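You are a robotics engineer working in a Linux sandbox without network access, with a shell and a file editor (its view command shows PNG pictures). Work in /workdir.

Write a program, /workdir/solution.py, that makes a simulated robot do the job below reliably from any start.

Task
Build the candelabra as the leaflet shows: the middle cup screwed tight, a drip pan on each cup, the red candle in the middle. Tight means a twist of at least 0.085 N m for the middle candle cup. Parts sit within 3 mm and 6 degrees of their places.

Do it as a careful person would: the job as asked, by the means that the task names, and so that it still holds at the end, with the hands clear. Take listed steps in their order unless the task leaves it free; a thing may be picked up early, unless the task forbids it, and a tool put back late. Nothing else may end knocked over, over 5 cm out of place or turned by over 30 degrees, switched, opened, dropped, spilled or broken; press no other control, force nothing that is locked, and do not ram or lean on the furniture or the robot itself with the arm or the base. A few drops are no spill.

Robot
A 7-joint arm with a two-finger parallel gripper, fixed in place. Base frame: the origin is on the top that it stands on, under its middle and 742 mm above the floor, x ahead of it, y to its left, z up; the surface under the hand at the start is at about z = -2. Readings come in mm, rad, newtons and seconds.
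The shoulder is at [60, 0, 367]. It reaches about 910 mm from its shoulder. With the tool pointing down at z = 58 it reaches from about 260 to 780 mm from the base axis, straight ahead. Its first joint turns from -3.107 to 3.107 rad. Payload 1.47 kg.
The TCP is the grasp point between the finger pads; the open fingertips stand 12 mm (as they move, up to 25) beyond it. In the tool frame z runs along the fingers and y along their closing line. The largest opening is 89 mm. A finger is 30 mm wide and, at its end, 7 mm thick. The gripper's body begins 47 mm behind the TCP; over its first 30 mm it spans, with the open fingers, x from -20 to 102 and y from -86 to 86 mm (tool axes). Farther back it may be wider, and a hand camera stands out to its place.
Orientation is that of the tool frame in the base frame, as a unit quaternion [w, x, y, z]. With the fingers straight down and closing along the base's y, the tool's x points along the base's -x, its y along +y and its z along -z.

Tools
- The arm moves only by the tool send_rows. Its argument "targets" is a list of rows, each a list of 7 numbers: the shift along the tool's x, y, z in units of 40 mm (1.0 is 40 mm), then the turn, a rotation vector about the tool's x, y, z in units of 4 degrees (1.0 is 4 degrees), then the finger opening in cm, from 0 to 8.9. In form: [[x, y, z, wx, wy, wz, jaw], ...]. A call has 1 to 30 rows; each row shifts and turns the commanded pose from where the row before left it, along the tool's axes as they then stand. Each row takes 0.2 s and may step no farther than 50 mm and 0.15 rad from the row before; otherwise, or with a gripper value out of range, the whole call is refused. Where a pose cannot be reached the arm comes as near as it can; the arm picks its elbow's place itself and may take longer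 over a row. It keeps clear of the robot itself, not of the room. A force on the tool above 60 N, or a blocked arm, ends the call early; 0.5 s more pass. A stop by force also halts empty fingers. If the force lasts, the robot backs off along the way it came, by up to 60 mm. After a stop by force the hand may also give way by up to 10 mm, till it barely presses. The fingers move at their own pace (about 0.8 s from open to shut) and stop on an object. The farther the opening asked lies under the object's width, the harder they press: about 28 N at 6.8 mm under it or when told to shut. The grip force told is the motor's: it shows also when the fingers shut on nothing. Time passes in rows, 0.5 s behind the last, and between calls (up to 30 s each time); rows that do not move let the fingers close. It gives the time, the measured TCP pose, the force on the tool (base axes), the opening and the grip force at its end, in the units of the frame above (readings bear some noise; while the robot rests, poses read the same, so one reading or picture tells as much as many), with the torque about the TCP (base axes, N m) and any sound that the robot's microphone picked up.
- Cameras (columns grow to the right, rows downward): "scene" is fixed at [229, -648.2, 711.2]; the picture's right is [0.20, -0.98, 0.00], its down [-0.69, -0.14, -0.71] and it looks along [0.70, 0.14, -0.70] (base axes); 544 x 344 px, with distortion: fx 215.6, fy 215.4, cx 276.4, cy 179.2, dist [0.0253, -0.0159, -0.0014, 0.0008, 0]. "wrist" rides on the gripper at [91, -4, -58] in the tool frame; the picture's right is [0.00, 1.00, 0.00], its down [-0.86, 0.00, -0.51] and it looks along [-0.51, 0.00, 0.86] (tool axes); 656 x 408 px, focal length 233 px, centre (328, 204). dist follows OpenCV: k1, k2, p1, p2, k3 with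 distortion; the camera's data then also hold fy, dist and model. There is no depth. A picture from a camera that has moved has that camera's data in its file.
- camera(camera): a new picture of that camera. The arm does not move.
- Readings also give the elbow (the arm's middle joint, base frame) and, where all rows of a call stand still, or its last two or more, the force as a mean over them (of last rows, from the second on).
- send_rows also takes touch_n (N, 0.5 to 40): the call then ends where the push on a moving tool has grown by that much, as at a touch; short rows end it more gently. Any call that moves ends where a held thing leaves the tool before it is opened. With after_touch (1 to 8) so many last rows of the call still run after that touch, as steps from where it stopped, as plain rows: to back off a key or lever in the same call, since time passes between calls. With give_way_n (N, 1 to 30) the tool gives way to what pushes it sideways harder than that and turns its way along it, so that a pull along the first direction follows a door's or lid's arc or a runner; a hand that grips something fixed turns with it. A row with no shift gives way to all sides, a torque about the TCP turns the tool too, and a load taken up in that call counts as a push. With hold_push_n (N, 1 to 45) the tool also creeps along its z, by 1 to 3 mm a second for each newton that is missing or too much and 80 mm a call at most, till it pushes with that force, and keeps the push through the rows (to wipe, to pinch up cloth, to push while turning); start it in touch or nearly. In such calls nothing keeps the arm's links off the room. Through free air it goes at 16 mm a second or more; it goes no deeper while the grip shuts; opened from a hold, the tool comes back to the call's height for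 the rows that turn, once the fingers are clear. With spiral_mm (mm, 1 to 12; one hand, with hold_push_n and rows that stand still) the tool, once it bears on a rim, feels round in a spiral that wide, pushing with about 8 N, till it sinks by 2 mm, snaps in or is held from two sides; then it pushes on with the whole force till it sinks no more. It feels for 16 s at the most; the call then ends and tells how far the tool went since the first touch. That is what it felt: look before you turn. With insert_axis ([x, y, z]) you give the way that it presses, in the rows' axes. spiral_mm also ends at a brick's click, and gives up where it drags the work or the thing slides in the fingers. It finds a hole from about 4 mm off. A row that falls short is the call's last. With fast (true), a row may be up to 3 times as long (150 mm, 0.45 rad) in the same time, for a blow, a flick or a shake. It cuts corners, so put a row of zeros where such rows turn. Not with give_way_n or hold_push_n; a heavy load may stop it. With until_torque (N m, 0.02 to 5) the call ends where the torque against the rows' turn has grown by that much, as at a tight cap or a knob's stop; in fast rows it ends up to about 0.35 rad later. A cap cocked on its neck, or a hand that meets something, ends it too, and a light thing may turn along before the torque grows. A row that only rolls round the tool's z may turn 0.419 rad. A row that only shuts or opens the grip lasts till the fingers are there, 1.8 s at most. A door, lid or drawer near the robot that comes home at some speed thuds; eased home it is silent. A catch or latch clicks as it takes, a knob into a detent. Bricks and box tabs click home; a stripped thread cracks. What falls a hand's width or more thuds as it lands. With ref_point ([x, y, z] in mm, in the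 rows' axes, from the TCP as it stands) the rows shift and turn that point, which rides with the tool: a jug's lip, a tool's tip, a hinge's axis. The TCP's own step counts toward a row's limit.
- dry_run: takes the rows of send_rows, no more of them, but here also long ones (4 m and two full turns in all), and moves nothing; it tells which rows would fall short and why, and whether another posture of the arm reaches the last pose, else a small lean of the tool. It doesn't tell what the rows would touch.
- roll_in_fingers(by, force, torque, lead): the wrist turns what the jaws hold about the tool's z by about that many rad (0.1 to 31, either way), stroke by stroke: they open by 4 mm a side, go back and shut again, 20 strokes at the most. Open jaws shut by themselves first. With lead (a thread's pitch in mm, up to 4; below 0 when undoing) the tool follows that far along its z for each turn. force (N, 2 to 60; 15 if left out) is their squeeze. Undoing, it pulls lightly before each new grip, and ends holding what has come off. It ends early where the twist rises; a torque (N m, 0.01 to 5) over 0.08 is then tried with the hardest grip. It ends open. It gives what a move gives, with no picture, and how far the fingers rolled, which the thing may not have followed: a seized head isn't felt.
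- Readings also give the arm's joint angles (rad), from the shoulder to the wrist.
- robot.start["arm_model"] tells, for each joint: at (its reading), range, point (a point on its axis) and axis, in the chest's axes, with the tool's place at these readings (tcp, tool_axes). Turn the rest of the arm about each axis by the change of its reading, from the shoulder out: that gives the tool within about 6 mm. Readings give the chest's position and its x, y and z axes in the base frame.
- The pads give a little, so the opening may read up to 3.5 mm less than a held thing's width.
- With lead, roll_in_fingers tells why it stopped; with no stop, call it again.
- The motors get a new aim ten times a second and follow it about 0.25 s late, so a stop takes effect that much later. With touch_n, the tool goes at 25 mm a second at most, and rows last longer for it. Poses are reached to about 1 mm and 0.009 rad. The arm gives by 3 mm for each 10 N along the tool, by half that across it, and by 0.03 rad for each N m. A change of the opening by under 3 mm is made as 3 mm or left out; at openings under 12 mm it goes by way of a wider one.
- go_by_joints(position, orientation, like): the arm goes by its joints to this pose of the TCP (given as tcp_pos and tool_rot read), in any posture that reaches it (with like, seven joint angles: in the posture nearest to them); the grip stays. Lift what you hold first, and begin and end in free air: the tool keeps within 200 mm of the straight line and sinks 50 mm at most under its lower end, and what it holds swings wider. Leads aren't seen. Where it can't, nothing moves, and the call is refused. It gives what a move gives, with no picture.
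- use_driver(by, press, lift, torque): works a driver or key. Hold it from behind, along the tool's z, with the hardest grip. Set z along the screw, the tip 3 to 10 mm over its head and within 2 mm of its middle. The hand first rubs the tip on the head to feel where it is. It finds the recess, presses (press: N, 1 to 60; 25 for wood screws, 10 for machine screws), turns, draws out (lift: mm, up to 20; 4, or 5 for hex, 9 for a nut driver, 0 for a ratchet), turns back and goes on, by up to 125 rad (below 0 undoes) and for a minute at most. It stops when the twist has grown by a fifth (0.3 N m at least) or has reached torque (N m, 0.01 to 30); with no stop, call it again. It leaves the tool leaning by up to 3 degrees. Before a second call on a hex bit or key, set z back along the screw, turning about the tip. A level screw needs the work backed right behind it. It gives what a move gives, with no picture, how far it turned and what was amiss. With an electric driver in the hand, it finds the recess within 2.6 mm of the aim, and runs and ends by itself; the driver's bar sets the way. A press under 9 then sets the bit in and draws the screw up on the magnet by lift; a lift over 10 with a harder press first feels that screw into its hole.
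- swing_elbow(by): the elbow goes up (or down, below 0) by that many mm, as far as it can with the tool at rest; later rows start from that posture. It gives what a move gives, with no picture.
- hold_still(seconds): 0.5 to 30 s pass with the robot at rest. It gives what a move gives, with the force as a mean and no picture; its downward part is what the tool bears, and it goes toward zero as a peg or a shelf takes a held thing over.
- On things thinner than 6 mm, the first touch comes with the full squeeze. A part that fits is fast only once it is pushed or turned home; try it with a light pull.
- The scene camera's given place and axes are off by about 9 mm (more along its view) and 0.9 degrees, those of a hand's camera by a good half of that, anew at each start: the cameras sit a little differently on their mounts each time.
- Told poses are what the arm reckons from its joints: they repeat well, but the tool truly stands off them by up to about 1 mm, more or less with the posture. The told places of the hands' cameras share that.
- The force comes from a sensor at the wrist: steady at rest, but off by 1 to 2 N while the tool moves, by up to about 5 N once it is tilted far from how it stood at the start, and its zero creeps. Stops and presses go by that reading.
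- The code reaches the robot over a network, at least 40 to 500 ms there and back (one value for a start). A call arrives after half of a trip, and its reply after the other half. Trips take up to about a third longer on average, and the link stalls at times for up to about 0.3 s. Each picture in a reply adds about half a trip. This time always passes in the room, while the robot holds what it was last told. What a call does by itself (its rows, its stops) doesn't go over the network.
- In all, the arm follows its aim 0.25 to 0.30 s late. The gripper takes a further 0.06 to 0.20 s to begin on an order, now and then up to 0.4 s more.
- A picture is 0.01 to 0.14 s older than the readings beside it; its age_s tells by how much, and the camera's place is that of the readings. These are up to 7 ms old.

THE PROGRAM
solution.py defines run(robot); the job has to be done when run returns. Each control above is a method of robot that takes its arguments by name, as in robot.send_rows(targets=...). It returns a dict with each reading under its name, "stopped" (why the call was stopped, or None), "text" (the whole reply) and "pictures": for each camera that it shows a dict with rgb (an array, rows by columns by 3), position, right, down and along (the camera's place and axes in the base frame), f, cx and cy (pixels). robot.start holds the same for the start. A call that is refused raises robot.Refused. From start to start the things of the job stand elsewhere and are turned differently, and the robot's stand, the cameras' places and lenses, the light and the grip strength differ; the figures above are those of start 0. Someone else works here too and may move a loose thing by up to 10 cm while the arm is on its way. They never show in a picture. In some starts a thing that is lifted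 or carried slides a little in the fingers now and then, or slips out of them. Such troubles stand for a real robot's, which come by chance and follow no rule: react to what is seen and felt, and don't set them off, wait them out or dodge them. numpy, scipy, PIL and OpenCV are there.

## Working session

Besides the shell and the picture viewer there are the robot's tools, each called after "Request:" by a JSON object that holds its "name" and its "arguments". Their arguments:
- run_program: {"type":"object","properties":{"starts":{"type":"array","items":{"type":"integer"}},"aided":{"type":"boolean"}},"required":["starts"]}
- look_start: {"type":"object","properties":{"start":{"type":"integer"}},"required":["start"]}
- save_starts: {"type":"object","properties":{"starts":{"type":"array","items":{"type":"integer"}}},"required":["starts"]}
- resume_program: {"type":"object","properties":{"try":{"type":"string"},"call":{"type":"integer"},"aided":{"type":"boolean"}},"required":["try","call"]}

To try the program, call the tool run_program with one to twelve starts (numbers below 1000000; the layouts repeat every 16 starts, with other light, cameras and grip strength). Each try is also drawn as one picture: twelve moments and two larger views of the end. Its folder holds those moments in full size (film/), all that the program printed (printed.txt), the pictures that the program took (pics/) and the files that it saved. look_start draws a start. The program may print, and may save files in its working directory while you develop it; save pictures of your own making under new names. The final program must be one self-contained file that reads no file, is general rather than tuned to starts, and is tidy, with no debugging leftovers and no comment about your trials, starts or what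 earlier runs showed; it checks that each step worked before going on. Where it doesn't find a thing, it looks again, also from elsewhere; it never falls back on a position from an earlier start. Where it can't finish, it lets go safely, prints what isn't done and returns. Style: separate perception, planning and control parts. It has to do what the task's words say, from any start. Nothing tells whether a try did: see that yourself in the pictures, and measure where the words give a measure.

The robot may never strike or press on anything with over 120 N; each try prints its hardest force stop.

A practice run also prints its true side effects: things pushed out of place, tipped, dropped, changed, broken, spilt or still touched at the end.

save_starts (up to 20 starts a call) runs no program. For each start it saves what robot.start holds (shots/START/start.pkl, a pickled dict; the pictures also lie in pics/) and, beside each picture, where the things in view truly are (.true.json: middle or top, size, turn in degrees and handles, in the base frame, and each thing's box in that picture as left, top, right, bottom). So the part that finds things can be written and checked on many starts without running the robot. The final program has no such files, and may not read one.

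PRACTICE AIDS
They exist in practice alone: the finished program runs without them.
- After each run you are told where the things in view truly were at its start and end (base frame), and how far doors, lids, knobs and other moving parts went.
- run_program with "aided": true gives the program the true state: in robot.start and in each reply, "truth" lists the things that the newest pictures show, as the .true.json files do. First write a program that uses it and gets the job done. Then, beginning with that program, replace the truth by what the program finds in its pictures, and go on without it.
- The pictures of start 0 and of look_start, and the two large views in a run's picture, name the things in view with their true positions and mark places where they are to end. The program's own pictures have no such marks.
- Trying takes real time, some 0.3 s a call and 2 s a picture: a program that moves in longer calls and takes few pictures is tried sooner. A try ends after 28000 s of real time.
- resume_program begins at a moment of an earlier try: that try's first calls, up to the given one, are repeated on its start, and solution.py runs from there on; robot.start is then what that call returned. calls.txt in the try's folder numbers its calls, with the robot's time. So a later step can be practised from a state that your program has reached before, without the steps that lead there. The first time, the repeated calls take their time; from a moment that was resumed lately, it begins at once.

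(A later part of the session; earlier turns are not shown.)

```bash
cd /workdir && wc -l src/*.py dev/*.py && ls runs | tail -20
```

```text
   122 src/10_geometry.py
   286 src/20_solids.py
   117 src/22_parts.py
    30 src/24_leaflet.py
   198 src/30_view.py
    98 src/32_calibration.py
   304 src/34_search.py
   137 src/36_scene.py
    35 src/38_hold.py
   106 src/40_kinematics.py
   134 src/42_space.py
   207 src/44_grasps.py
   115 src/50_manipulator.py
   113 src/52_observer.py
   106 src/54_builder.py
    43 dev/ba.py
    44 dev/ba2.py
    40 dev/base.py
    10 dev/data.py
     8 dev/dbg.py
    96 dev/debug.py
    16 dev/e1.py
    26 dev/e2.py
    14 dev/e3.py
    13 dev/e4.py
    24 dev/e5.py
    24 dev/e6.py
    12 dev/e7.py
    20 dev/e8.py
     8 dev/ed.py
    23 dev/lay.py
  2234 dev/lib.py
    12 dev/mont.py
    48 dev/sf2.py
    25 dev/sf3.py
    87 dev/shapefit.py
     4 dev/show.py
    27 dev/t1.py
    29 dev/t10.py
    12 dev/t2.py
    12 dev/t3.py
    11 dev/t4.py
    14 dev/t5.py
     7 dev/t6.py
    16 dev/t7.py
    10 dev/t8.py
    14 dev/t9.py
    53 dev/tools.py
  5144 total
007_start3
007_start4
007_start5
007_start6
007_start7
008_start10
008_start11
008_start12
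008_start13
008_start14
008_start15
008_start8
008_start9
009_start12
010_start3
010_start7
011_start3
012_start11
012_start3
012_start7
```

```bash
cd /workdir && cat src/10_geometry.py src/20_solids.py src/22_parts.py src/24_leaflet.py
```

```text
import copy
import itertools
from collections import Counter
from functools import cache, cached_property

import cv2
import numpy as np
from scipy import ndimage, optimize
from scipy.spatial import Delaunay, cKDTree
from scipy.spatial.transform import Rotation

cv2.setNumThreads(1)


# =====================================================================================
# Geometry
# =====================================================================================

X, Y, Z = np.eye(3)
ORIGIN = np.zeros(3)
norm = np.linalg.norm
rad = np.radians


def unit(v):
    v = np.asarray(v, float)
    return v / np.maximum(norm(v, axis=-1, keepdims=True), 1e-12)


def dot(a, b):
    return (a * b).sum(-1)


def wrap(angle, period=2 * np.pi):
    return (angle + period / 2) % period - period / 2


def ramp(value, low, high):
    return np.clip((value - low) / (high - low), 0, 1)


def frame(rotation=np.eye(3), position=ORIGIN):
    """A 4 x 4 pose, or a stack of them."""
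    rotation, position = np.asarray(rotation, float), np.asarray(position, float)
    pose = np.zeros(np.broadcast_shapes(rotation.shape[:-2], position.shape[:-1]) + (4, 4))
    pose[..., :3, :3], pose[..., :3, 3], pose[..., 3, 3] = rotation, position, 1
    return pose


def shift(offset):
    return frame(position=offset)


def turn(rotvec):
    return frame(Rotation.from_rotvec(rotvec).as_matrix())


def rotvec_of(pose):
    return Rotation.from_matrix(pose[..., :3, :3]).as_rotvec()


def inverse(pose):
    back = np.swapaxes(pose[..., :3, :3], -1, -2)
    return frame(back, -(back @ pose[..., :3, 3:])[..., 0])


def apply(pose, points):
    return points @ pose[:3, :3].T + pose[:3, 3]


def apply_each(poses, points):
    """The points under each pose of a stack: (poses, points, 3)."""
    return points @ np.swapaxes(poses[:, :3, :3], 1, 2) + poses[:, None, :3, 3]


def axes_frame(y_axis, z_axis, position=ORIGIN):
    """The pose with this z axis whose y axis is nearest to the one given."""
    z_axis = unit(z_axis)
    x_axis = unit(np.cross(y_axis, z_axis))
    columns = np.broadcast_arrays(x_axis, np.cross(z_axis, x_axis), z_axis)
    return frame(np.stack(columns, -1), position)


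def turned_about(pose, rotvec, point):
    return shift(point) @ turn(rotvec) @ shift(-np.asarray(point)) @ pose


def swing(source, target):
    """The shortest rotation vector that takes one direction to another."""
    axis = np.cross(source, target)
    return unit(axis) * np.arctan2(norm(axis), dot(source, target))


def yaw_of(vector):
    return np.arctan2(vector[..., 1], vector[..., 0])


def heading(yaw):
    return np.stack([np.cos(yaw), np.sin(yaw), 0 * yaw], -1)


def angle_between(a, b):
    return np.arccos(np.clip(dot(unit(a), unit(b)), -1, 1))


def gap(a, b):
    """Distance and angle between two poses."""
    return norm(a[:3, 3] - b[:3, 3]), norm(rotvec_of(inverse(a) @ b))


def line_path(start, end, step=20.0, step_angle=0.13):
    """Evenly spaced poses after start, up to and including end."""
    distance, angle = gap(start, end)
    count = int(max(1, np.ceil(distance / step), np.ceil(angle / step_angle)))
    share = np.arange(1, count + 1)[:, None] / count
    poses = start @ turn(share * rotvec_of(inverse(start) @ end))
    poses[:, :3, 3] = start[:3, 3] + share * (end[:3, 3] - start[:3, 3])
    return poses


def grid(*axes):
    return np.stack(np.meshgrid(*axes, indexing="ij"), -1).reshape(-1, len(axes)).astype(float)
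# =====================================================================================
# Models of the parts and of the hand
# =====================================================================================

ROUND = 24


class Solid:
    """A solid swept from a flat counter-clockwise outline."""

    CREASE = rad(35)

    def __init__(self, outline, colour=None, pose=np.eye(4)):
        self.outline = np.array(outline, float)
        self.colour, self.pose = colour, pose
        self.sides = np.roll(self.outline, -1, 0) - self.outline
        self.normals = unit(self.sides[:, ::-1] * [1, -1])
        before = np.roll(self.sides, 1, 0)
        self.bends = wrap(yaw_of(self.sides) - yaw_of(before))
        self.original = self

    def placed(self, pose):
        moved = copy.copy(self)
        moved.pose = pose @ self.pose
        return moved

    def section(self):
        return self.outline

    @cached_property
    def distance_table(self):
        corners = self.section()
        low, high = corners.min(0) - 20, corners.max(0) + 20
        cell = max(0.25, (high - low).max() / 400)
        axes = [np.arange(a, b, cell) for a, b in zip(low, high)]
        u, v = axes[0][:, None], axes[1][None, :]
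        nearest, inside = np.inf, False
        for (u0, v0), (du, dv) in zip(corners, np.roll(corners, -1, 0) - corners + 1e-9):
            along = np.clip(((u - u0) * du + (v - v0) * dv) / (du * du + dv * dv), 0, 1)
            nearest = np.minimum(nearest, (u - u0 - along * du) ** 2 + (v - v0 - along * dv) ** 2)
            inside = inside ^ (((v0 > v) != (v0 + dv > v)) & (u < u0 + (v - v0) * du / dv))
        return low, cell, (np.sqrt(nearest) * np.where(inside, -1, 1)).astype(np.float32)

    def section_distance(self, u, v):
        low, cell, table = self.original.distance_table
        u, v = (u - low[0]) / cell, (v - low[1]) / cell
        i, j = u.clip(0, table.shape[0] - 1), v.clip(0, table.shape[1] - 1)
        beyond = np.sqrt((u - i) ** 2 + (v - j) ** 2)
        return table[(i + 0.5).astype(int), (j + 0.5).astype(int)] + cell * beyond

    def side_samples(self, spacing):
        """Points along the outline, and the side that each lies on."""
        counts = np.round(norm(self.sides, axis=1) / spacing).astype(int)
        side, share = spread(counts)
        return self.outline[side] + share[:, None] * self.sides[side], side

    def crossed(self, origins, directions, near, far, depth):
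        """Which rays pass deeper than depth into the solid between near and far."""
        steps = 1 / np.where(abs(directions) < 1e-9, 1e-9, directions)
        a, b = (self.low + depth - origins) * steps, (self.high - depth - origins) * steps
        enter = np.maximum(np.minimum(a, b).max(1), near)
        leave = np.minimum(np.maximum(a, b).min(1), far)
        hit = enter < leave
        if hit.any():
            along = enter[hit, None] + (leave - enter)[hit, None] * np.linspace(0.02, 0.98, 24)
            points = origins[hit, None] + along[..., None] * directions[hit, None]
            hit[hit] = self.distance(points).min(1) < -depth
        return hit


def spread(counts):
    """For so many samples on each of several stretches: their stretch and their share of it."""
    owner = np.repeat(np.arange(len(counts)), counts)
    first = np.cumsum(counts) - counts
    return owner, (np.arange(len(owner)) - first[owner] + 0.5) / counts[owner]


def visible_corners(points, tangents, face_a, face_b, bends, eye):
    """Of edges between two faces, those that show as a contour or a crease."""
    sees_a, sees_b = dot(face_a, eye - points) > 0, dot(face_b, eye - points) > 0
    contour = (sees_a != sees_b) & (bends > 0)
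    keep = contour | (sees_a & sees_b & (abs(bends) > Solid.CREASE))
    return points[keep], tangents[keep], (face_a + face_b)[keep], contour[keep]


def joined(groups):
    return [np.concatenate(column) for column in zip(*groups)]


class Lathe(Solid):
    """An outline of (radius, height) turned about z."""

    def __init__(self, *args):
        super().__init__(*args)
        radius, (bottom, top) = self.outline[:, 0].max(), np.sort(self.outline[:, 1])[[0, -1]]
        self.low, self.high = np.array([-radius, -radius, bottom]), np.array([radius, radius, top])

    def section(self):
        on_axis = self.outline[:, :1] == 0
        return self.outline - on_axis * [self.high[0], 0]

    def distance(self, points):
        return self.section_distance(np.sqrt(points[..., 0] ** 2 + points[..., 1] ** 2), points[..., 2])

    @staticmethod
    def swept(flat, yaw):
        return flat[:, :1] * heading(yaw) + flat[:, 1:] * Z

    def surface(self, spacing):
        rings = np.vstack([self.outline, self.side_samples(spacing)[0]])
        ring, share = spread(np.ceil(2 * np.pi * rings[:, 0] / spacing).astype(int))
        return self.swept(rings[ring], 2 * np.pi * share)

    def edges(self, eye, spacing):
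        ring, share = spread(np.ceil(2 * np.pi * self.outline[:, 0] / spacing).astype(int))
        yaw = 2 * np.pi * share
        groups = [visible_corners(self.swept(self.outline[ring], yaw), heading(yaw + np.pi / 2),
                                  self.swept(self.normals[ring - 1], yaw),
                                  self.swept(self.normals[ring], yaw), self.bends[ring], eye)]
        flat, side = self.side_samples(spacing)
        normal = self.normals[side]
        cosine = (dot(normal, flat) - normal[:, 1] * eye[2]) / (normal[:, 0] * norm(eye[:2]) + 1e-9)
        keep = (abs(cosine) < 1) & (normal[:, 0] > 0)
        for sign in (-1, 1):
            yaw = yaw_of(eye) + sign * np.arccos(cosine[keep])
            groups.append((self.swept(flat[keep], yaw), self.swept(unit(self.sides[side[keep]]), yaw),
                           self.swept(normal[keep], yaw), np.ones(len(yaw), bool)))
        return joined(groups)


class Prism(Solid):
    """An outline of (x, z) drawn out to both sides along y."""

    def __init__(self, outline, width, *args):
        super().__init__(outline, *args)
        self.half = width / 2
        self.low = np.insert(self.outline.min(0), 1, -self.half)
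        self.high = np.insert(self.outline.max(0), 1, self.half)

    def distance(self, points):
        flat = self.section_distance(points[..., 0], points[..., 2])
        across = abs(points[..., 1]) - self.half
        outside = np.sqrt(np.maximum(flat, 0) ** 2 + np.maximum(across, 0) ** 2)
        return outside + np.minimum(np.maximum(flat, across), 0)

    @staticmethod
    def swept(flat, y=0.0):
        return np.insert(flat, 1, y, axis=1)

    def surface(self, spacing):
        flat = np.vstack([self.outline, self.side_samples(spacing)[0]])
        layers = np.linspace(-self.half, self.half, int(np.ceil(2 * self.half / spacing)) + 1)
        return np.vstack([self.swept(flat, y) for y in layers])

    def edges(self, eye, spacing):
        corner, share = spread(np.full(len(self.outline), int(np.ceil(2 * self.half / spacing))))
        groups = [visible_corners(self.swept(self.outline[corner], self.half * (2 * share - 1)),
                                  np.tile(Y, (len(corner), 1)), self.swept(self.normals[corner - 1]),
                                  self.swept(self.normals[corner]), self.bends[corner], eye)]
        flat, side = self.side_samples(spacing)
        for sign in (-1, 1):
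            groups.append(visible_corners(self.swept(flat, sign * self.half), self.swept(unit(self.sides[side])),
                                          self.swept(self.normals[side]), sign * Y, np.pi / 2, eye))
        return joined(groups)


class Mark(Solid):
    """The rim of a hole, drawn in the plane z = 0; it has no volume."""

    def edges(self, eye, spacing):
        flat, side = self.side_samples(spacing / 2)
        keep = np.full(len(side), eye[2] > 0.25 * norm(eye))
        columns = [np.pad(a[keep], ((0, 0), (0, 1))) for a in (flat, unit(self.sides[side]), self.normals[side])]
        return columns + [np.zeros(keep.sum(), bool)]


def box(low, high, colour=None):
    (x0, y0, z0), (x1, y1, z1) = low, high
    return Prism([(x0, z0), (x1, z0), (x1, z1), (x0, z1)], y1 - y0, colour, shift((y0 + y1) / 2 * Y))


class Grip:
    """Where a part can be held: the fingers close along the y axis of this place, to this width."""

    def __init__(self, place, width, cost, is_round=False):
        self.place, self.width, self.cost, self.round = place, width, cost, is_round


class Shape:
    """A rigid thing.

    rests: the rotations in which it can lie on the table, the handiest first.
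    folds: how often it repeats in a full turn about its z axis.
    """

    def __init__(self, name, solids, marks=(), rests=(), grips=(), folds=ROUND):
        self.name, self.solids, self.marks = name, list(solids), list(marks)
        self.rests, self.grips, self.folds = rests, grips, folds

    @cached_property
    def bounds(self):
        corners = np.vstack([apply(s.pose, grid(*zip(s.low, s.high))) for s in self.solids])
        return corners.min(0), corners.max(0)

    @cached_property
    def surface(self):
        return np.vstack([apply(s.pose, s.surface(6.0)) for s in self.solids])

    @property
    def middle(self):
        return np.mean(self.bounds, 0)

    @property
    def height(self):
        return self.bounds[1][2]


class Body:
    """A shape at a pose and a scale."""

    def __init__(self, shape, pose=np.eye(4), scale=1.0):
        self.shape, self.pose, self.scale = shape, pose, scale

    def at(self, pose):
        return Body(self.shape, pose, self.scale)

    def point(self, local):
        return apply(self.pose, self.scale * np.asarray(local, float))

    @property
    def position(self):
        return self.pose[:3, 3]

    @property
    def axis(self):
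        return self.pose[:3, 2]

    @cached_property
    def middle(self):
        return self.point(self.shape.middle)

    @cached_property
    def radius(self):
        return self.scale * norm(np.subtract(*self.shape.bounds)) / 2

    @cached_property
    def surface(self):
        return self.point(self.shape.surface)

    def local(self, solid, points):
        return apply(inverse(solid.pose), (points - self.position) @ self.pose[:3, :3] / self.scale)

    def distance(self, points):
        return self.scale * np.min([s.distance(self.local(s, points)) for s in self.shape.solids], 0)

    def crossed(self, origins, directions, near, far, depth):
        to_middle = self.middle - origins
        along = np.clip(dot(to_middle, directions), near, far)
        hit = np.zeros(len(origins), bool)
        if (norm(to_middle - along[:, None] * directions, axis=1) < self.radius - depth).any():
            for solid in self.shape.solids:
                hit |= solid.crossed(self.local(solid, origins), directions @ (self.pose @ solid.pose)[:3, :3],
                                     near / self.scale, far / self.scale, depth / self.scale)
        return hit

    def edges(self, eye, spacing):
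        """Edges that face the eye: points, tangents, outward normals, contour flags and colours."""
        groups = []
        for solid in self.shape.solids + self.shape.marks:
            if solid.colour is not None:
                points, tangents, outward, contour = solid.edges(self.local(solid, eye), spacing / self.scale)
                rotation = (self.pose @ solid.pose)[:3, :3]
                groups.append((self.point(apply(solid.pose, points)), tangents @ rotation.T, outward @ rotation.T,
                               contour, np.full(len(points), solid.colour)))
        return joined(groups)


def compound(name, bodies, pose):
    """Several bodies of one scale as a single body whose frame is the pose."""
    solids, marks = [], []
    for body in bodies:
        place = inverse(pose) @ body.pose
        place[:3, 3] /= body.scale
        solids += [solid.placed(place) for solid in body.shape.solids]
        marks += [mark.placed(place) for mark in body.shape.marks]
    return Body(Shape(name, solids, marks), pose, bodies[0].scale)
DARK, WARM, GREEN, RED, PLAIN = range(5)


def square(half):
    return [(-half, -half), (half, -half), (half, half), (-half, half)]


def pitches(*degrees):
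    return [turn(rad(angle) * Y) for angle in degrees]


def spins(count):
    return turn(np.outer(np.arange(count) * 2 * np.pi / count, Z))


def round_grips(point, width, cost=0.0, folds=ROUND):
    """The grips round an upright cylinder that the part's symmetry does not repeat."""
    return [Grip(shift(point) @ spin, width, cost, True) for spin in spins(ROUND)[:ROUND // folds]]


def end_grips(height, radius):
    """The grips on both ends of a round part that lies on its side."""
    place = shift([radius, 0, height / 2]) @ axes_frame(Z, X)
    return [Grip(place @ spin, height, 1.0) for spin in spins(2)]


def bar_grips(x, z, slope, cost):
    """The grips on an arm's square bar where it has this slope: by its flat sides, or across them."""
    place = shift([x, 0, z]) @ turn(rad(90 - slope) * Y)
    return [Grip(place @ spin, BAR_WIDTH - 0.6 * (side % 2), cost + 1.5 * (side % 2)) for side, spin in enumerate(spins(4))]


# The kit's measures are given for a foot 120 wide; the kit's scale is measured at run time.
FOOT_RIM, FOOT_TOP, STEM_TOP, STUD_TOP = 7.8, 15.0, 118.0, 133.3
FOOT = Shape("foot", [
    Lathe([(0, 0), (59.6, 0), (59.6, FOOT_RIM - 1.2), (58.4, FOOT_RIM), (17, FOOT_TOP), (0, FOOT_TOP)], DARK),
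    box((-3.9, -3.9, 3), (3.9, 3.9, STEM_TOP), PLAIN),
    Lathe([(0, STEM_TOP - 1), (3, STEM_TOP - 1), (3, STUD_TOP - 1.6), (1.6, STUD_TOP), (0, STUD_TOP)], PLAIN)],
    folds=4)

COLUMN = Shape("column", [Lathe(
    [(5.7, 1.5), (7.2, 0), (16.3, 0), (16.3, 4.9), (14.1, 7.9), (17.15, 15.7), (17.15, 25.9), (14.1, 33.7),
     (16.3, 36.7), (16.3, 41.6), (7.2, 41.6), (5.7, 40.1)], WARM)],
    rests=pitches(0, 90), grips=round_grips(22 * Z, 34.3) + end_grips(41.6, 8))

HUB_TOP, SOCKET_RADIUS, SOCKET_DEPTH = 27.75, 16.95, 26.5
SOCKETS = spins(4) @ shift([SOCKET_RADIUS, 0, HUB_TOP])
HUB = Shape("hub", [Lathe([(0, 0), (26, 0), (26, HUB_TOP), (0, HUB_TOP)], WARM)],
            [Mark(square(4.0), PLAIN, place) for place in (shift(HUB_TOP * Z), *SOCKETS)],
            rests=pitches(0, 90, 180), grips=round_grips(19 * Z, 52, folds=4), folds=4)

ARM_REACH, ARM_CUP_TOP, CUP_DEPTH, BAR_WIDTH = 73.0, 59.4, 18.5, 7.5
ARM = Shape("arm", [
    Lathe([(0, 36.1), (11.7, 36.1), (13.7, 39.6), (13.7, ARM_CUP_TOP), (11.7, ARM_CUP_TOP), (10.6, 57.4),
           (10.6, ARM_CUP_TOP - CUP_DEPTH), (0, ARM_CUP_TOP - CUP_DEPTH)], WARM, shift(ARM_REACH * X)),
    Prism([(18.2, 26.5), (26.3, 20.9), (35.1, 9.0), (50.1, 3.6), (65.0, 9.5), (74.6, 22.8), (76.4, 36.4),
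           (69.7, 37.3), (68.1, 25.3), (60.7, 15.1), (50.0, 10.9), (39.3, 14.8), (31.0, 25.8), (20.2, 33.3),
           (-3.8, 33.3), (-3.8, 1), (-2.8, 0), (2.8, 0), (3.8, 1), (3.8, 26.5)], BAR_WIDTH, DARK)],
    rests=pitches(52, 20) + [turn(rad(-7.5) * Y) @ turn(side * np.pi / 2 * X) for side in (-1, 1)],
    grips=[*bar_grips(14, 29.9, 0, 0), *bar_grips(33, 17.6, -53, 0.2), *bar_grips(45, 9.1, -20, 0.4),
           *bar_grips(67, 18.2, 54, 1.5), *bar_grips(0, 17, 90, 1.5), *round_grips((ARM_REACH, 0, 50), 27.4, 1.2, 1)], folds=1)
BAR_TOP = 33.3

COLLAR = Shape("collar", [Lathe(
    [(5.65, 0), (21.2, 0), (21.2, 8.6), (17.35, 8.6), (13.6, 14.9), (13.05, 28.95), (5.65, 28.95)], WARM)],
    rests=pitches(0, 110, 180), grips=round_grips(22 * Z, 26.8) + round_grips(5 * Z, 42.4, 0.5))

THREAD_PITCH, TIGHT = 2.0, 0.085
CUP = Shape("middle cup", [Lathe(
    [(0, 11), (3.4, 11), (3.4, 0), (11.8, 0), (11.8, 12.3), (13.75, 15.5), (13.75, 35.4), (11.7, 35.4),
     (10.6, 33.4), (10.6, 35.4 - CUP_DEPTH), (0, 35.4 - CUP_DEPTH)], WARM)],
    rests=pitches(0, 86, 180), grips=round_grips(26 * Z, 27.5) + end_grips(35.4, 4))

PAN_RECESS = 4.4
PAN = Shape("drip pan", [Lathe(
    [(14.5, 0), (17.3, 0), (22.65, 5.2), (22.65, 14.2), (11.75, 7.0), (11.75, PAN_RECESS), (14.5, PAN_RECESS)], WARM)],
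    rests=pitches(0, 90, 180), grips=round_grips(10 * Z, 45.3))

GREEN_CANDLE, RED_CANDLE = CANDLES = [
    Shape(name, [Lathe([(0, 0), (10.1, 0), (10.1, 100.6), (5.8, 106.4), (0, 106.4)], colour)],
          rests=pitches(0, 90), grips=round_grips(80 * Z, 20.2) + round_grips(58 * Z, 20.2, 0.1))
    for name, colour in (("green candle", GREEN), ("red candle", RED))]

BLOCK_HOLES = np.outer(44.4 * np.arange(-2, 3), X) + 4.4 * Z
BLOCK = Shape("candle block", [box((-112, -24, 0), (112, 24, 27), PLAIN)], folds=2)
SLEEVE = Shape("block round a candle", [Lathe([(0, 0), (22, 0), (22, 27), (0, 27)])])

RACK_HOLES = np.array([(0, 50.1 * place, 36.6) for place in (-1.5, -0.5, 0.5, 1.5)])
RACK = Shape("rack", [Prism(
    [(-29, 0), (91, 0), (91, 7.4), (55.7, 7.4), (55.7, 13.1), (42.5, 13.1), (42.5, 7.4), (11.5, 7.4),
     (11.5, 36.6), (-11.5, 36.6), (-11.5, 7.4), (-29, 7.4)], 192.5, PLAIN)],
    [Mark(4.8 * heading(np.arange(8) * np.pi / 4)[:, :2], PLAIN, shift(hole)) for hole in RACK_HOLES], folds=1)

LEAFLET_WIDTH, LEAFLET_TOP, LEAFLET_LEAN = 400.0, 262.0, 0.532
LEAFLET = Shape("leaflet", [Prism([(0, 0), (-139, LEAFLET_TOP), (-147, LEAFLET_TOP), (-190, 0)], LEAFLET_WIDTH)])

STAND = Body(Shape("robot's stand", [
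    box((-140, -125, 0), (140, 217, 102)),
    box((-132, 148, 0), (-78, 202, 800)),
    Lathe([(0, 0), (70, 0), (70, 280), (100, 300), (100, 430), (0, 430)], None, shift(60 * X))]))

WIDE_OPEN = 88.8
FINGER = Shape("finger", [
    box((-15.45, 2.4, -41), (15.45, 7.3, -1.65), DARK),
    box((-14.65, 0.1, -40), (14.65, 2.9, -1.05), DARK),
    box((-7.8, 6, -41), (7.8, 14, -11), DARK),
    Prism([(4, -75), (50, -75), (16, -36), (-0.8, -36), (-0.8, -43)], 33, None, turn(np.pi / 2 * Z))])


def finger_reach(opening):
    """How far the fingertips stand beyond the TCP."""
    return np.sqrt(55.0 ** 2 - (opening / 2 - 9) ** 2) - 30.0


def fingers_at(tool, opening):
    place = shift([0, opening / 2, finger_reach(opening)])
    return compound("fingers", [Body(FINGER, tool @ turn(side * Z) @ place) for side in (0, np.pi)], tool)
class Seat:
    """A part's place on the part that carries it, and the heights above it at which it can catch."""

    def __init__(self, name, shape, carrier, place, gates):
        self.name, self.shape, self.carrier, self.place, self.gates = name, shape, carrier, place, gates


def leaflet_steps():
    """The seats of the candelabra, step by step; within a step their order is free."""
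    def on_stem(shape, height):
        return Seat(shape.name, shape, None, shift(height * Z), [STUD_TOP - height, max(STEM_TOP - height, 0)])

    def in_cups(shape, cups, depth, gates):
        return [Seat(f"{shape.name} on the {cup.name}", shape, cup, shift(mouths[cup.shape] - depth * Z), gates)
                for cup in cups]

    mouths = {ARM: np.array([ARM_REACH, 0, ARM_CUP_TOP]), CUP: CUP.height * Z}
    hub_height = FOOT_TOP + COLUMN.height
    collar_height = hub_height + HUB_TOP - SOCKET_DEPTH + BAR_TOP
    hub, cup = on_stem(HUB, hub_height), on_stem(CUP, collar_height + COLLAR.height)
    arms = [Seat(f"{which} arm", ARM, hub, socket @ shift(-SOCKET_DEPTH * Z), [SOCKET_DEPTH])
            for which, socket in zip(("first", "second", "third", "fourth"), SOCKETS)]
    candle_gates = [CUP_DEPTH + 3, CUP_DEPTH]
    return [[on_stem(COLUMN, FOOT_TOP)], [hub], arms, [on_stem(COLLAR, collar_height)], [cup],
            in_cups(PAN, [*arms, cup], PAN_RECESS, [PAN_RECESS]),
            in_cups(GREEN_CANDLE, arms, CUP_DEPTH, candle_gates), in_cups(RED_CANDLE, [cup], CUP_DEPTH, candle_gates)]


STEPS = leaflet_steps()
SEATS = [seat for step in STEPS for seat in step]
```

```bash
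cd /workdir && cat src/30_view.py src/32_calibration.py
```

```text
# =====================================================================================
# Perception
# =====================================================================================

class View:
    """A picture of the wrist camera, and where the camera and the hand stood."""

    def __init__(self, picture, joints, opening):
        self.rgb, self.focal = picture["rgb"], picture["f"]
        self.centre = np.array([picture["cx"], picture["cy"]]) - 0.5
        self.told = axes_frame(picture["down"], picture["along"], picture["position"])
        self.joints, self.opening = joints, opening
        self.camera = self.tool = self.held = None
        self.table_colour = np.array([190.0, 175.0, 150.0])

    @property
    def eye(self):
        return self.camera[:3, 3]

    @cached_property
    def hand(self):
        return [fingers_at(self.tool, self.opening)]

    def project(self, points):
        local = (points - self.eye) @ self.camera[:3, :3]
        return self.centre + self.focal * local[..., :2] / np.maximum(local[..., 2:], 1.0)

    def directions(self, pixels):
        """The rays through the pixels, in the camera's axes."""
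        return unit(np.insert((pixels - self.centre) / self.focal, 2, 1.0, axis=-1))

    def frames(self, pixels, border=3):
        return (abs(pixels - self.centre) < self.centre - border).all(-1)

    def millimetres_per_pixel(self, point):
        return max(dot(point - self.eye, self.camera[:3, 2]), 40) / self.focal

    def hidden(self, points, bodies, depth=0.3):
        rays, lengths = unit(self.eye - points), norm(self.eye - points, axis=1)
        result = np.zeros(len(points), bool)
        for body in bodies:
            result |= body.crossed(points, rays, 0.5 + 3 * max(-depth, 0), lengths, depth)
        return result

    def uncovered(self, bodies):
        """An image that is 1 where neither the hand nor these bodies show."""
        mask = np.ones(self.rgb.shape[:2], np.uint8)
        for body in [*self.hand, *bodies]:
            for solid in body.shape.solids:
                points = body.point(apply(solid.pose, solid.surface(20)))
                points = points[dot(points - self.eye, self.camera[:3, 2]) > 15]
                if len(points):
                    cv2.fillConvexPoly(mask, cv2.convexHull(self.project(points).astype(np.int32)), 0)
        mask[[0, -1]] = mask[:, [0, -1]] = 0
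        return cv2.erode(mask, np.ones((7, 7), np.uint8))

    @cached_property
    def clear(self):
        return self.uncovered([])

    @cached_property
    def image(self):
        return cv2.GaussianBlur(self.rgb.astype(np.float32), (0, 0), 0.7)

    @cached_property
    def features(self):
        """The rays to distinctive spots, and how each spot looks."""
        sift = cv2.SIFT_create(1200, contrastThreshold=0.02, enable_precise_upscale=True)
        spots, looks = sift.detectAndCompute(cv2.cvtColor(self.rgb, cv2.COLOR_RGB2GRAY), self.clear)
        if not spots:
            return (), ()
        return self.directions(np.array([spot.pt for spot in spots])), unit(np.sqrt(looks)).astype(np.float32)

    def set_table_colour(self, colour):
        self.table_colour = colour
        vars(self).pop("colours", None)

    @cached_property
    def colours(self):
        """How well each pixel fits DARK, WARM, GREEN and RED, judged against the table's colour."""
        level = np.log((self.image + 8) / (self.table_colour + 8).astype(np.float32))
        warmth, redness = level[..., 0] - level[..., 2], level[..., 0] - level[..., 1]
        light = np.maximum(self.image[..., 0], self.image[..., 1])
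        shade = light / np.percentile(light[::4, ::4], 80)
        red = ramp(redness, 0.3, 0.55) * ramp(redness - 0.5 * warmth, 0.0, 0.15)
        green = ramp(-redness, 0.04, 0.13) * ramp(0.5 * warmth - redness, 0.05, 0.15)
        warm = ramp(warmth + 0.5 * redness, 0.14, 0.65)
        dark = ramp(shade, 0.68, 0.48) * ramp(warmth, 0.35, 0.15) * (1 - green)
        return cv2.merge([channel.astype(np.float32) for channel in (dark, warm, green, red)])

    def colour_at(self, pixels, colour):
        values = sample(self.colours, pixels)
        index = np.broadcast_to(np.minimum(colour, RED), values.shape[:-1])
        return np.take_along_axis(values, index[..., None], -1)[..., 0]


def sample(image, pixels):
    """The image interpolated at any array of pixel positions."""
    flat = pixels.reshape(-1, 2).astype(np.float32)
    count = len(flat)
    flat = np.concatenate([flat, np.zeros((256 - count % 256, 2), np.float32)]).reshape(-1, 256, 2)
    values = cv2.remap(image, flat.clip(-9, 9999), None, cv2.INTER_LINEAR, borderMode=cv2.BORDER_REPLICATE)
    return values.reshape(-1, *image.shape[2:])[:count].reshape(pixels.shape[:-1] + image.shape[2:])


class Outline:
    """The edges of a body that one view should show."""

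    def __init__(self, view, body, others, spacing=2.0):
        size = view.millimetres_per_pixel(body.middle)
        columns = body.edges(view.eye, max(spacing * size, body.radius / 40))
        keep = view.frames(view.project(columns[0]))
        keep[keep] = ~view.hidden(columns[0][keep], [body])
        keep[keep] = ~view.hidden(columns[0][keep], [*others, *view.hand], -size)
        self.view = view
        self.points, tangents, outward, self.contour, self.colour = (c[keep] for c in columns)
        self.pixels = view.project(self.points)
        across = unit(view.project(self.points + 0.1 * tangents) - self.pixels)[:, ::-1] * [1, -1]
        outside = dot(across, view.project(self.points + 0.1 * outward) - self.pixels) > 0
        self.normals = np.where(outside[:, None], across, -across)

    def match(self, reach):
        """Looks across each edge for its like in the picture: offsets (pixels) and their weights."""
        steps = np.arange(-reach - 2, reach + 2.01, 0.5)
        pixels = self.pixels[:, None] + steps[:, None] * self.normals[:, None]
        profile = sample(self.view.image, pixels)
        contrast = norm(profile[:, 4:-2] - profile[:, 2:-4], axis=-1)
        left, middle, right = contrast[:, :-2], contrast[:, 1:-1], contrast[:, 2:]
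        strength = middle / np.sqrt(profile[:, 4:-4].mean(-1) + 20)
        fits = self.view.colour_at(pixels, self.colour[:, None])
        inner, outer = fits[:, :-8], fits[:, 8:]
        coloured = (self.contour & (self.colour != PLAIN))[:, None]
        likely = np.where(coloured, 0.15 + 0.15 * inner + 0.7 * np.maximum(inner - outer, 0), 0.5)
        peaks = (middle >= left) & (middle > right)
        score = peaks * strength * likely * np.exp(-0.5 * (steps[4:-4] / reach) ** 2)
        best = np.arange(len(score)), score.argmax(1)
        curve = np.minimum(left[best] - 2 * middle[best] + right[best], -1e-6)
        offsets = steps[4:-4][best[1]] + np.clip(0.25 * (left[best] - right[best]) / curve, -0.3, 0.3)
        return offsets, peaks[best] * ramp(strength[best], 0.4, 1.6) * likely[best]

    def slopes(self, pivot):
        """How the edges move across themselves with a shift, a turn about the pivot and a growth."""
        camera = self.view.camera[:3, :3]
        local = (self.points - self.view.eye) @ camera
        depthwise = -dot(self.normals, local[:, :2]) / local[:, 2]
        pull = (np.c_[self.normals, depthwise] * self.view.focal / local[:, 2:]) @ camera.T
        levers = self.points - pivot
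        return np.c_[pull, np.cross(levers, pull), dot(levers, pull)]


def leeway(position, rotation, scale=0.0, axes=np.eye(3)):
    """How far a fit may go: deviations in mm, in degrees (along and about the axes) and in scale."""
    spreads = np.r_[np.broadcast_to(position, 3), rad(np.broadcast_to(rotation, 3)), scale] + 1e-5
    basis = np.eye(7)
    basis[:3, :3] = basis[3:6, 3:6] = axes
    return basis @ np.diag(spreads ** -2.0) @ basis.T


EDGE_NOISE = 1.2


def fit(body, views, prior, others=(), reaches=(6, 3, 1.5), pivot=None):
    """Moves a body until its edges lie on the edges in the views."""
    pivot = body.middle if pivot is None else pivot
    total = np.zeros(7)
    for reach in reaches if views else ():
        outlines = [Outline(view, body, others) for view in views]
        slopes = np.vstack([o.slopes(pivot) for o in outlines])
        offsets, weights = joined([o.match(reach) for o in outlines])
        if reach > 3:
            weights = weights * np.concatenate([o.contour for o in outlines])
        step = np.zeros(7)
        for tolerance in np.geomspace(reach, max(reach / 4, 0.45), 8):
            trust = weights / (1 + ((offsets - slopes @ step) / tolerance) ** 2) ** 2 / EDGE_NOISE ** 2
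            weighted = slopes.T * trust
            step = np.linalg.solve(weighted @ slopes + prior, weighted @ offsets - prior @ total)
        total += step
        pose = shift(step[6] * (body.position - pivot)) @ body.pose
        body = Body(body.shape, shift(step[:3]) @ turned_about(pose, step[3:6], pivot), body.scale * (1 + step[6]))
        pivot = pivot + step[:3]
    return body


class Agreement:
    """How far the views bear out a body's edges, in place and in colour."""

    def __init__(self, body, views, others=(), tolerance=1.0):
        self.borne = self.seen = 0.0
        for view in views:
            outline = Outline(view, body, others)
            offsets, weights = outline.match(2 * tolerance)
            inside = view.colour_at(outline.pixels - 2 * outline.normals, outline.colour)
            inside = np.where(outline.colour == PLAIN, 1, ramp(inside, -0.08, 0.3))
            value = np.where(outline.contour, 1.0, 0.4)
            self.borne += (value * inside * ramp(weights, 0, 0.2) * np.exp(-0.5 * (offsets / tolerance) ** 2)).sum()
            self.seen += value.sum()
        self.share = self.borne / (self.seen + 5)
        self.evidence = self.borne - 0.6 * self.seen
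def told_tool(reading):
    w, x, y, z = reading["tool_rot"]
    return frame(Rotation.from_quat([x, y, z, w]).as_matrix(), reading["tcp_pos"])


def matched_features(views, tolerance=np.inf):
    """Features that look alike in two views, of those whose sight lines meet to within so many pixels.

    Returns both views' numbers and both rays in camera axes.
    """
    groups = []
    for (i, a), (j, b) in itertools.combinations(enumerate(views), 2):
        (rays_a, looks_a), (rays_b, looks_b) = a.features, b.features
        if min(len(rays_a), len(rays_b)) < 3:
            continue
        planes = unit(np.cross(b.eye - a.eye, rays_a @ a.camera[:3, :3].T)) @ b.camera[:3, :3]
        apart = abs(planes.astype(np.float32) @ rays_b.T.astype(np.float32)) > tolerance / a.focal
        unlike = 1 - looks_a @ looks_b.T + apart
        best, second = np.partition(unlike, 1, axis=1)[:, :2].T
        keep = best < np.minimum(0.45 * second, 0.16)
        groups.append((np.full(keep.sum(), i), np.full(keep.sum(), j), rays_a[keep], rays_b[unlike[keep].argmin(1)]))
    return joined(groups)


class Calibration:
    """How the wrist camera truly sits on the hand, and how far the joints' zeros are off."""

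    SPREADS = np.r_[[6.0] * 3, [0.01] * 3, [0.002] * 5]

    def __init__(self, kinematics):
        self.kinematics = kinematics
        self.errors = np.zeros(11)
        self.told_mounts = []

    def correction(self, joints):
        """What takes told poses to true ones, for a stack of postures."""
        true = self.kinematics.forward(joints + np.r_[0, self.errors[6:], 0])
        return true @ inverse(self.kinematics.forward(joints))

    @property
    def seating(self):
        return shift(self.errors[:3]) @ turn(self.errors[3:6])

    @property
    def told_mount(self):
        mean = np.mean(self.told_mounts, 0)
        return axes_frame(*mean[:3, 1:].T)

    @property
    def mount(self):
        return self.told_mount @ self.seating

    def place(self, view):
        nominal = self.correction(view.joints[None])[0] @ view.told
        view.camera, view.tool = nominal @ self.seating, nominal @ inverse(self.told_mount)
        vars(view).pop("hand", None)

    def sight_lines(self, views, matches):
        cameras = self.correction(np.array([v.joints for v in views])) @ [v.told for v in views] @ self.seating
        a, b, rays_a, rays_b = matches
        return (cameras[a, :3, 3], np.einsum("nij,nj->ni", cameras[a, :3, :3], rays_a),
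                cameras[b, :3, 3], np.einsum("nij,nj->ni", cameras[b, :3, :3], rays_b))

    def misses(self, views, matches):
        """By how many pixels the two sight lines of each feature miss each other."""
        eye_a, a, eye_b, b = self.sight_lines(views, matches)
        plane_a, plane_b = np.cross(eye_a - eye_b, a), np.cross(eye_a - eye_b, b)
        return views[0].focal * dot(plane_a, b) / np.sqrt(dot(plane_a, plane_a) + dot(plane_b, plane_b) + 1)

    def tcp_by_fingers(self, views, reaches):
        """Where the outlines of the open fingers put the TCP, in the camera's frame."""
        fixed = [copy.copy(view) for view in views if view.opening > WIDE_OPEN - 0.5]
        for view in fixed:
            view.camera, view.hand = self.mount, []
        fingers = fit(fingers_at(np.eye(4), WIDE_OPEN), fixed, leeway(10, 0), reaches=reaches)
        return apply(inverse(self.mount), fingers.position)

    def solve(self, views):
        def residuals(scaled, matches, tcp):
            self.errors = scaled * self.SPREADS
            misses = self.misses(views, matches)
            tempered = np.sign(misses) * np.sqrt(np.log1p((misses / 0.5) ** 2))
            return np.r_[tempered, scaled, apply(self.mount, tcp) / 0.03]

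        features = matched_features(views)
        for tolerance, reaches in ((10, (24, 16, 10, 6, 3, 1.5)), (2.5, (6, 3, 1.5, 1.5))):
            near = abs(self.misses(views, features)) < tolerance
            evidence = [column[near] for column in features], self.tcp_by_fingers(views, reaches)
            self.errors = self.SPREADS * optimize.least_squares(residuals, self.errors / self.SPREADS, args=evidence).x
        for view in views:
            self.place(view)

    def feature_points(self, views):
        """The features that the views share, as points in space."""
        eye_a, a, eye_b, b = self.sight_lines(views, matched_features(views, 1.2))
        cosine = dot(a, b)
        depth = dot(eye_b - eye_a, a - cosine[:, None] * b) / (1 - cosine ** 2 + 1e-9)
        return (eye_a + depth[:, None] * a)[(cosine < np.cos(0.15)) & (depth > 60)]
```

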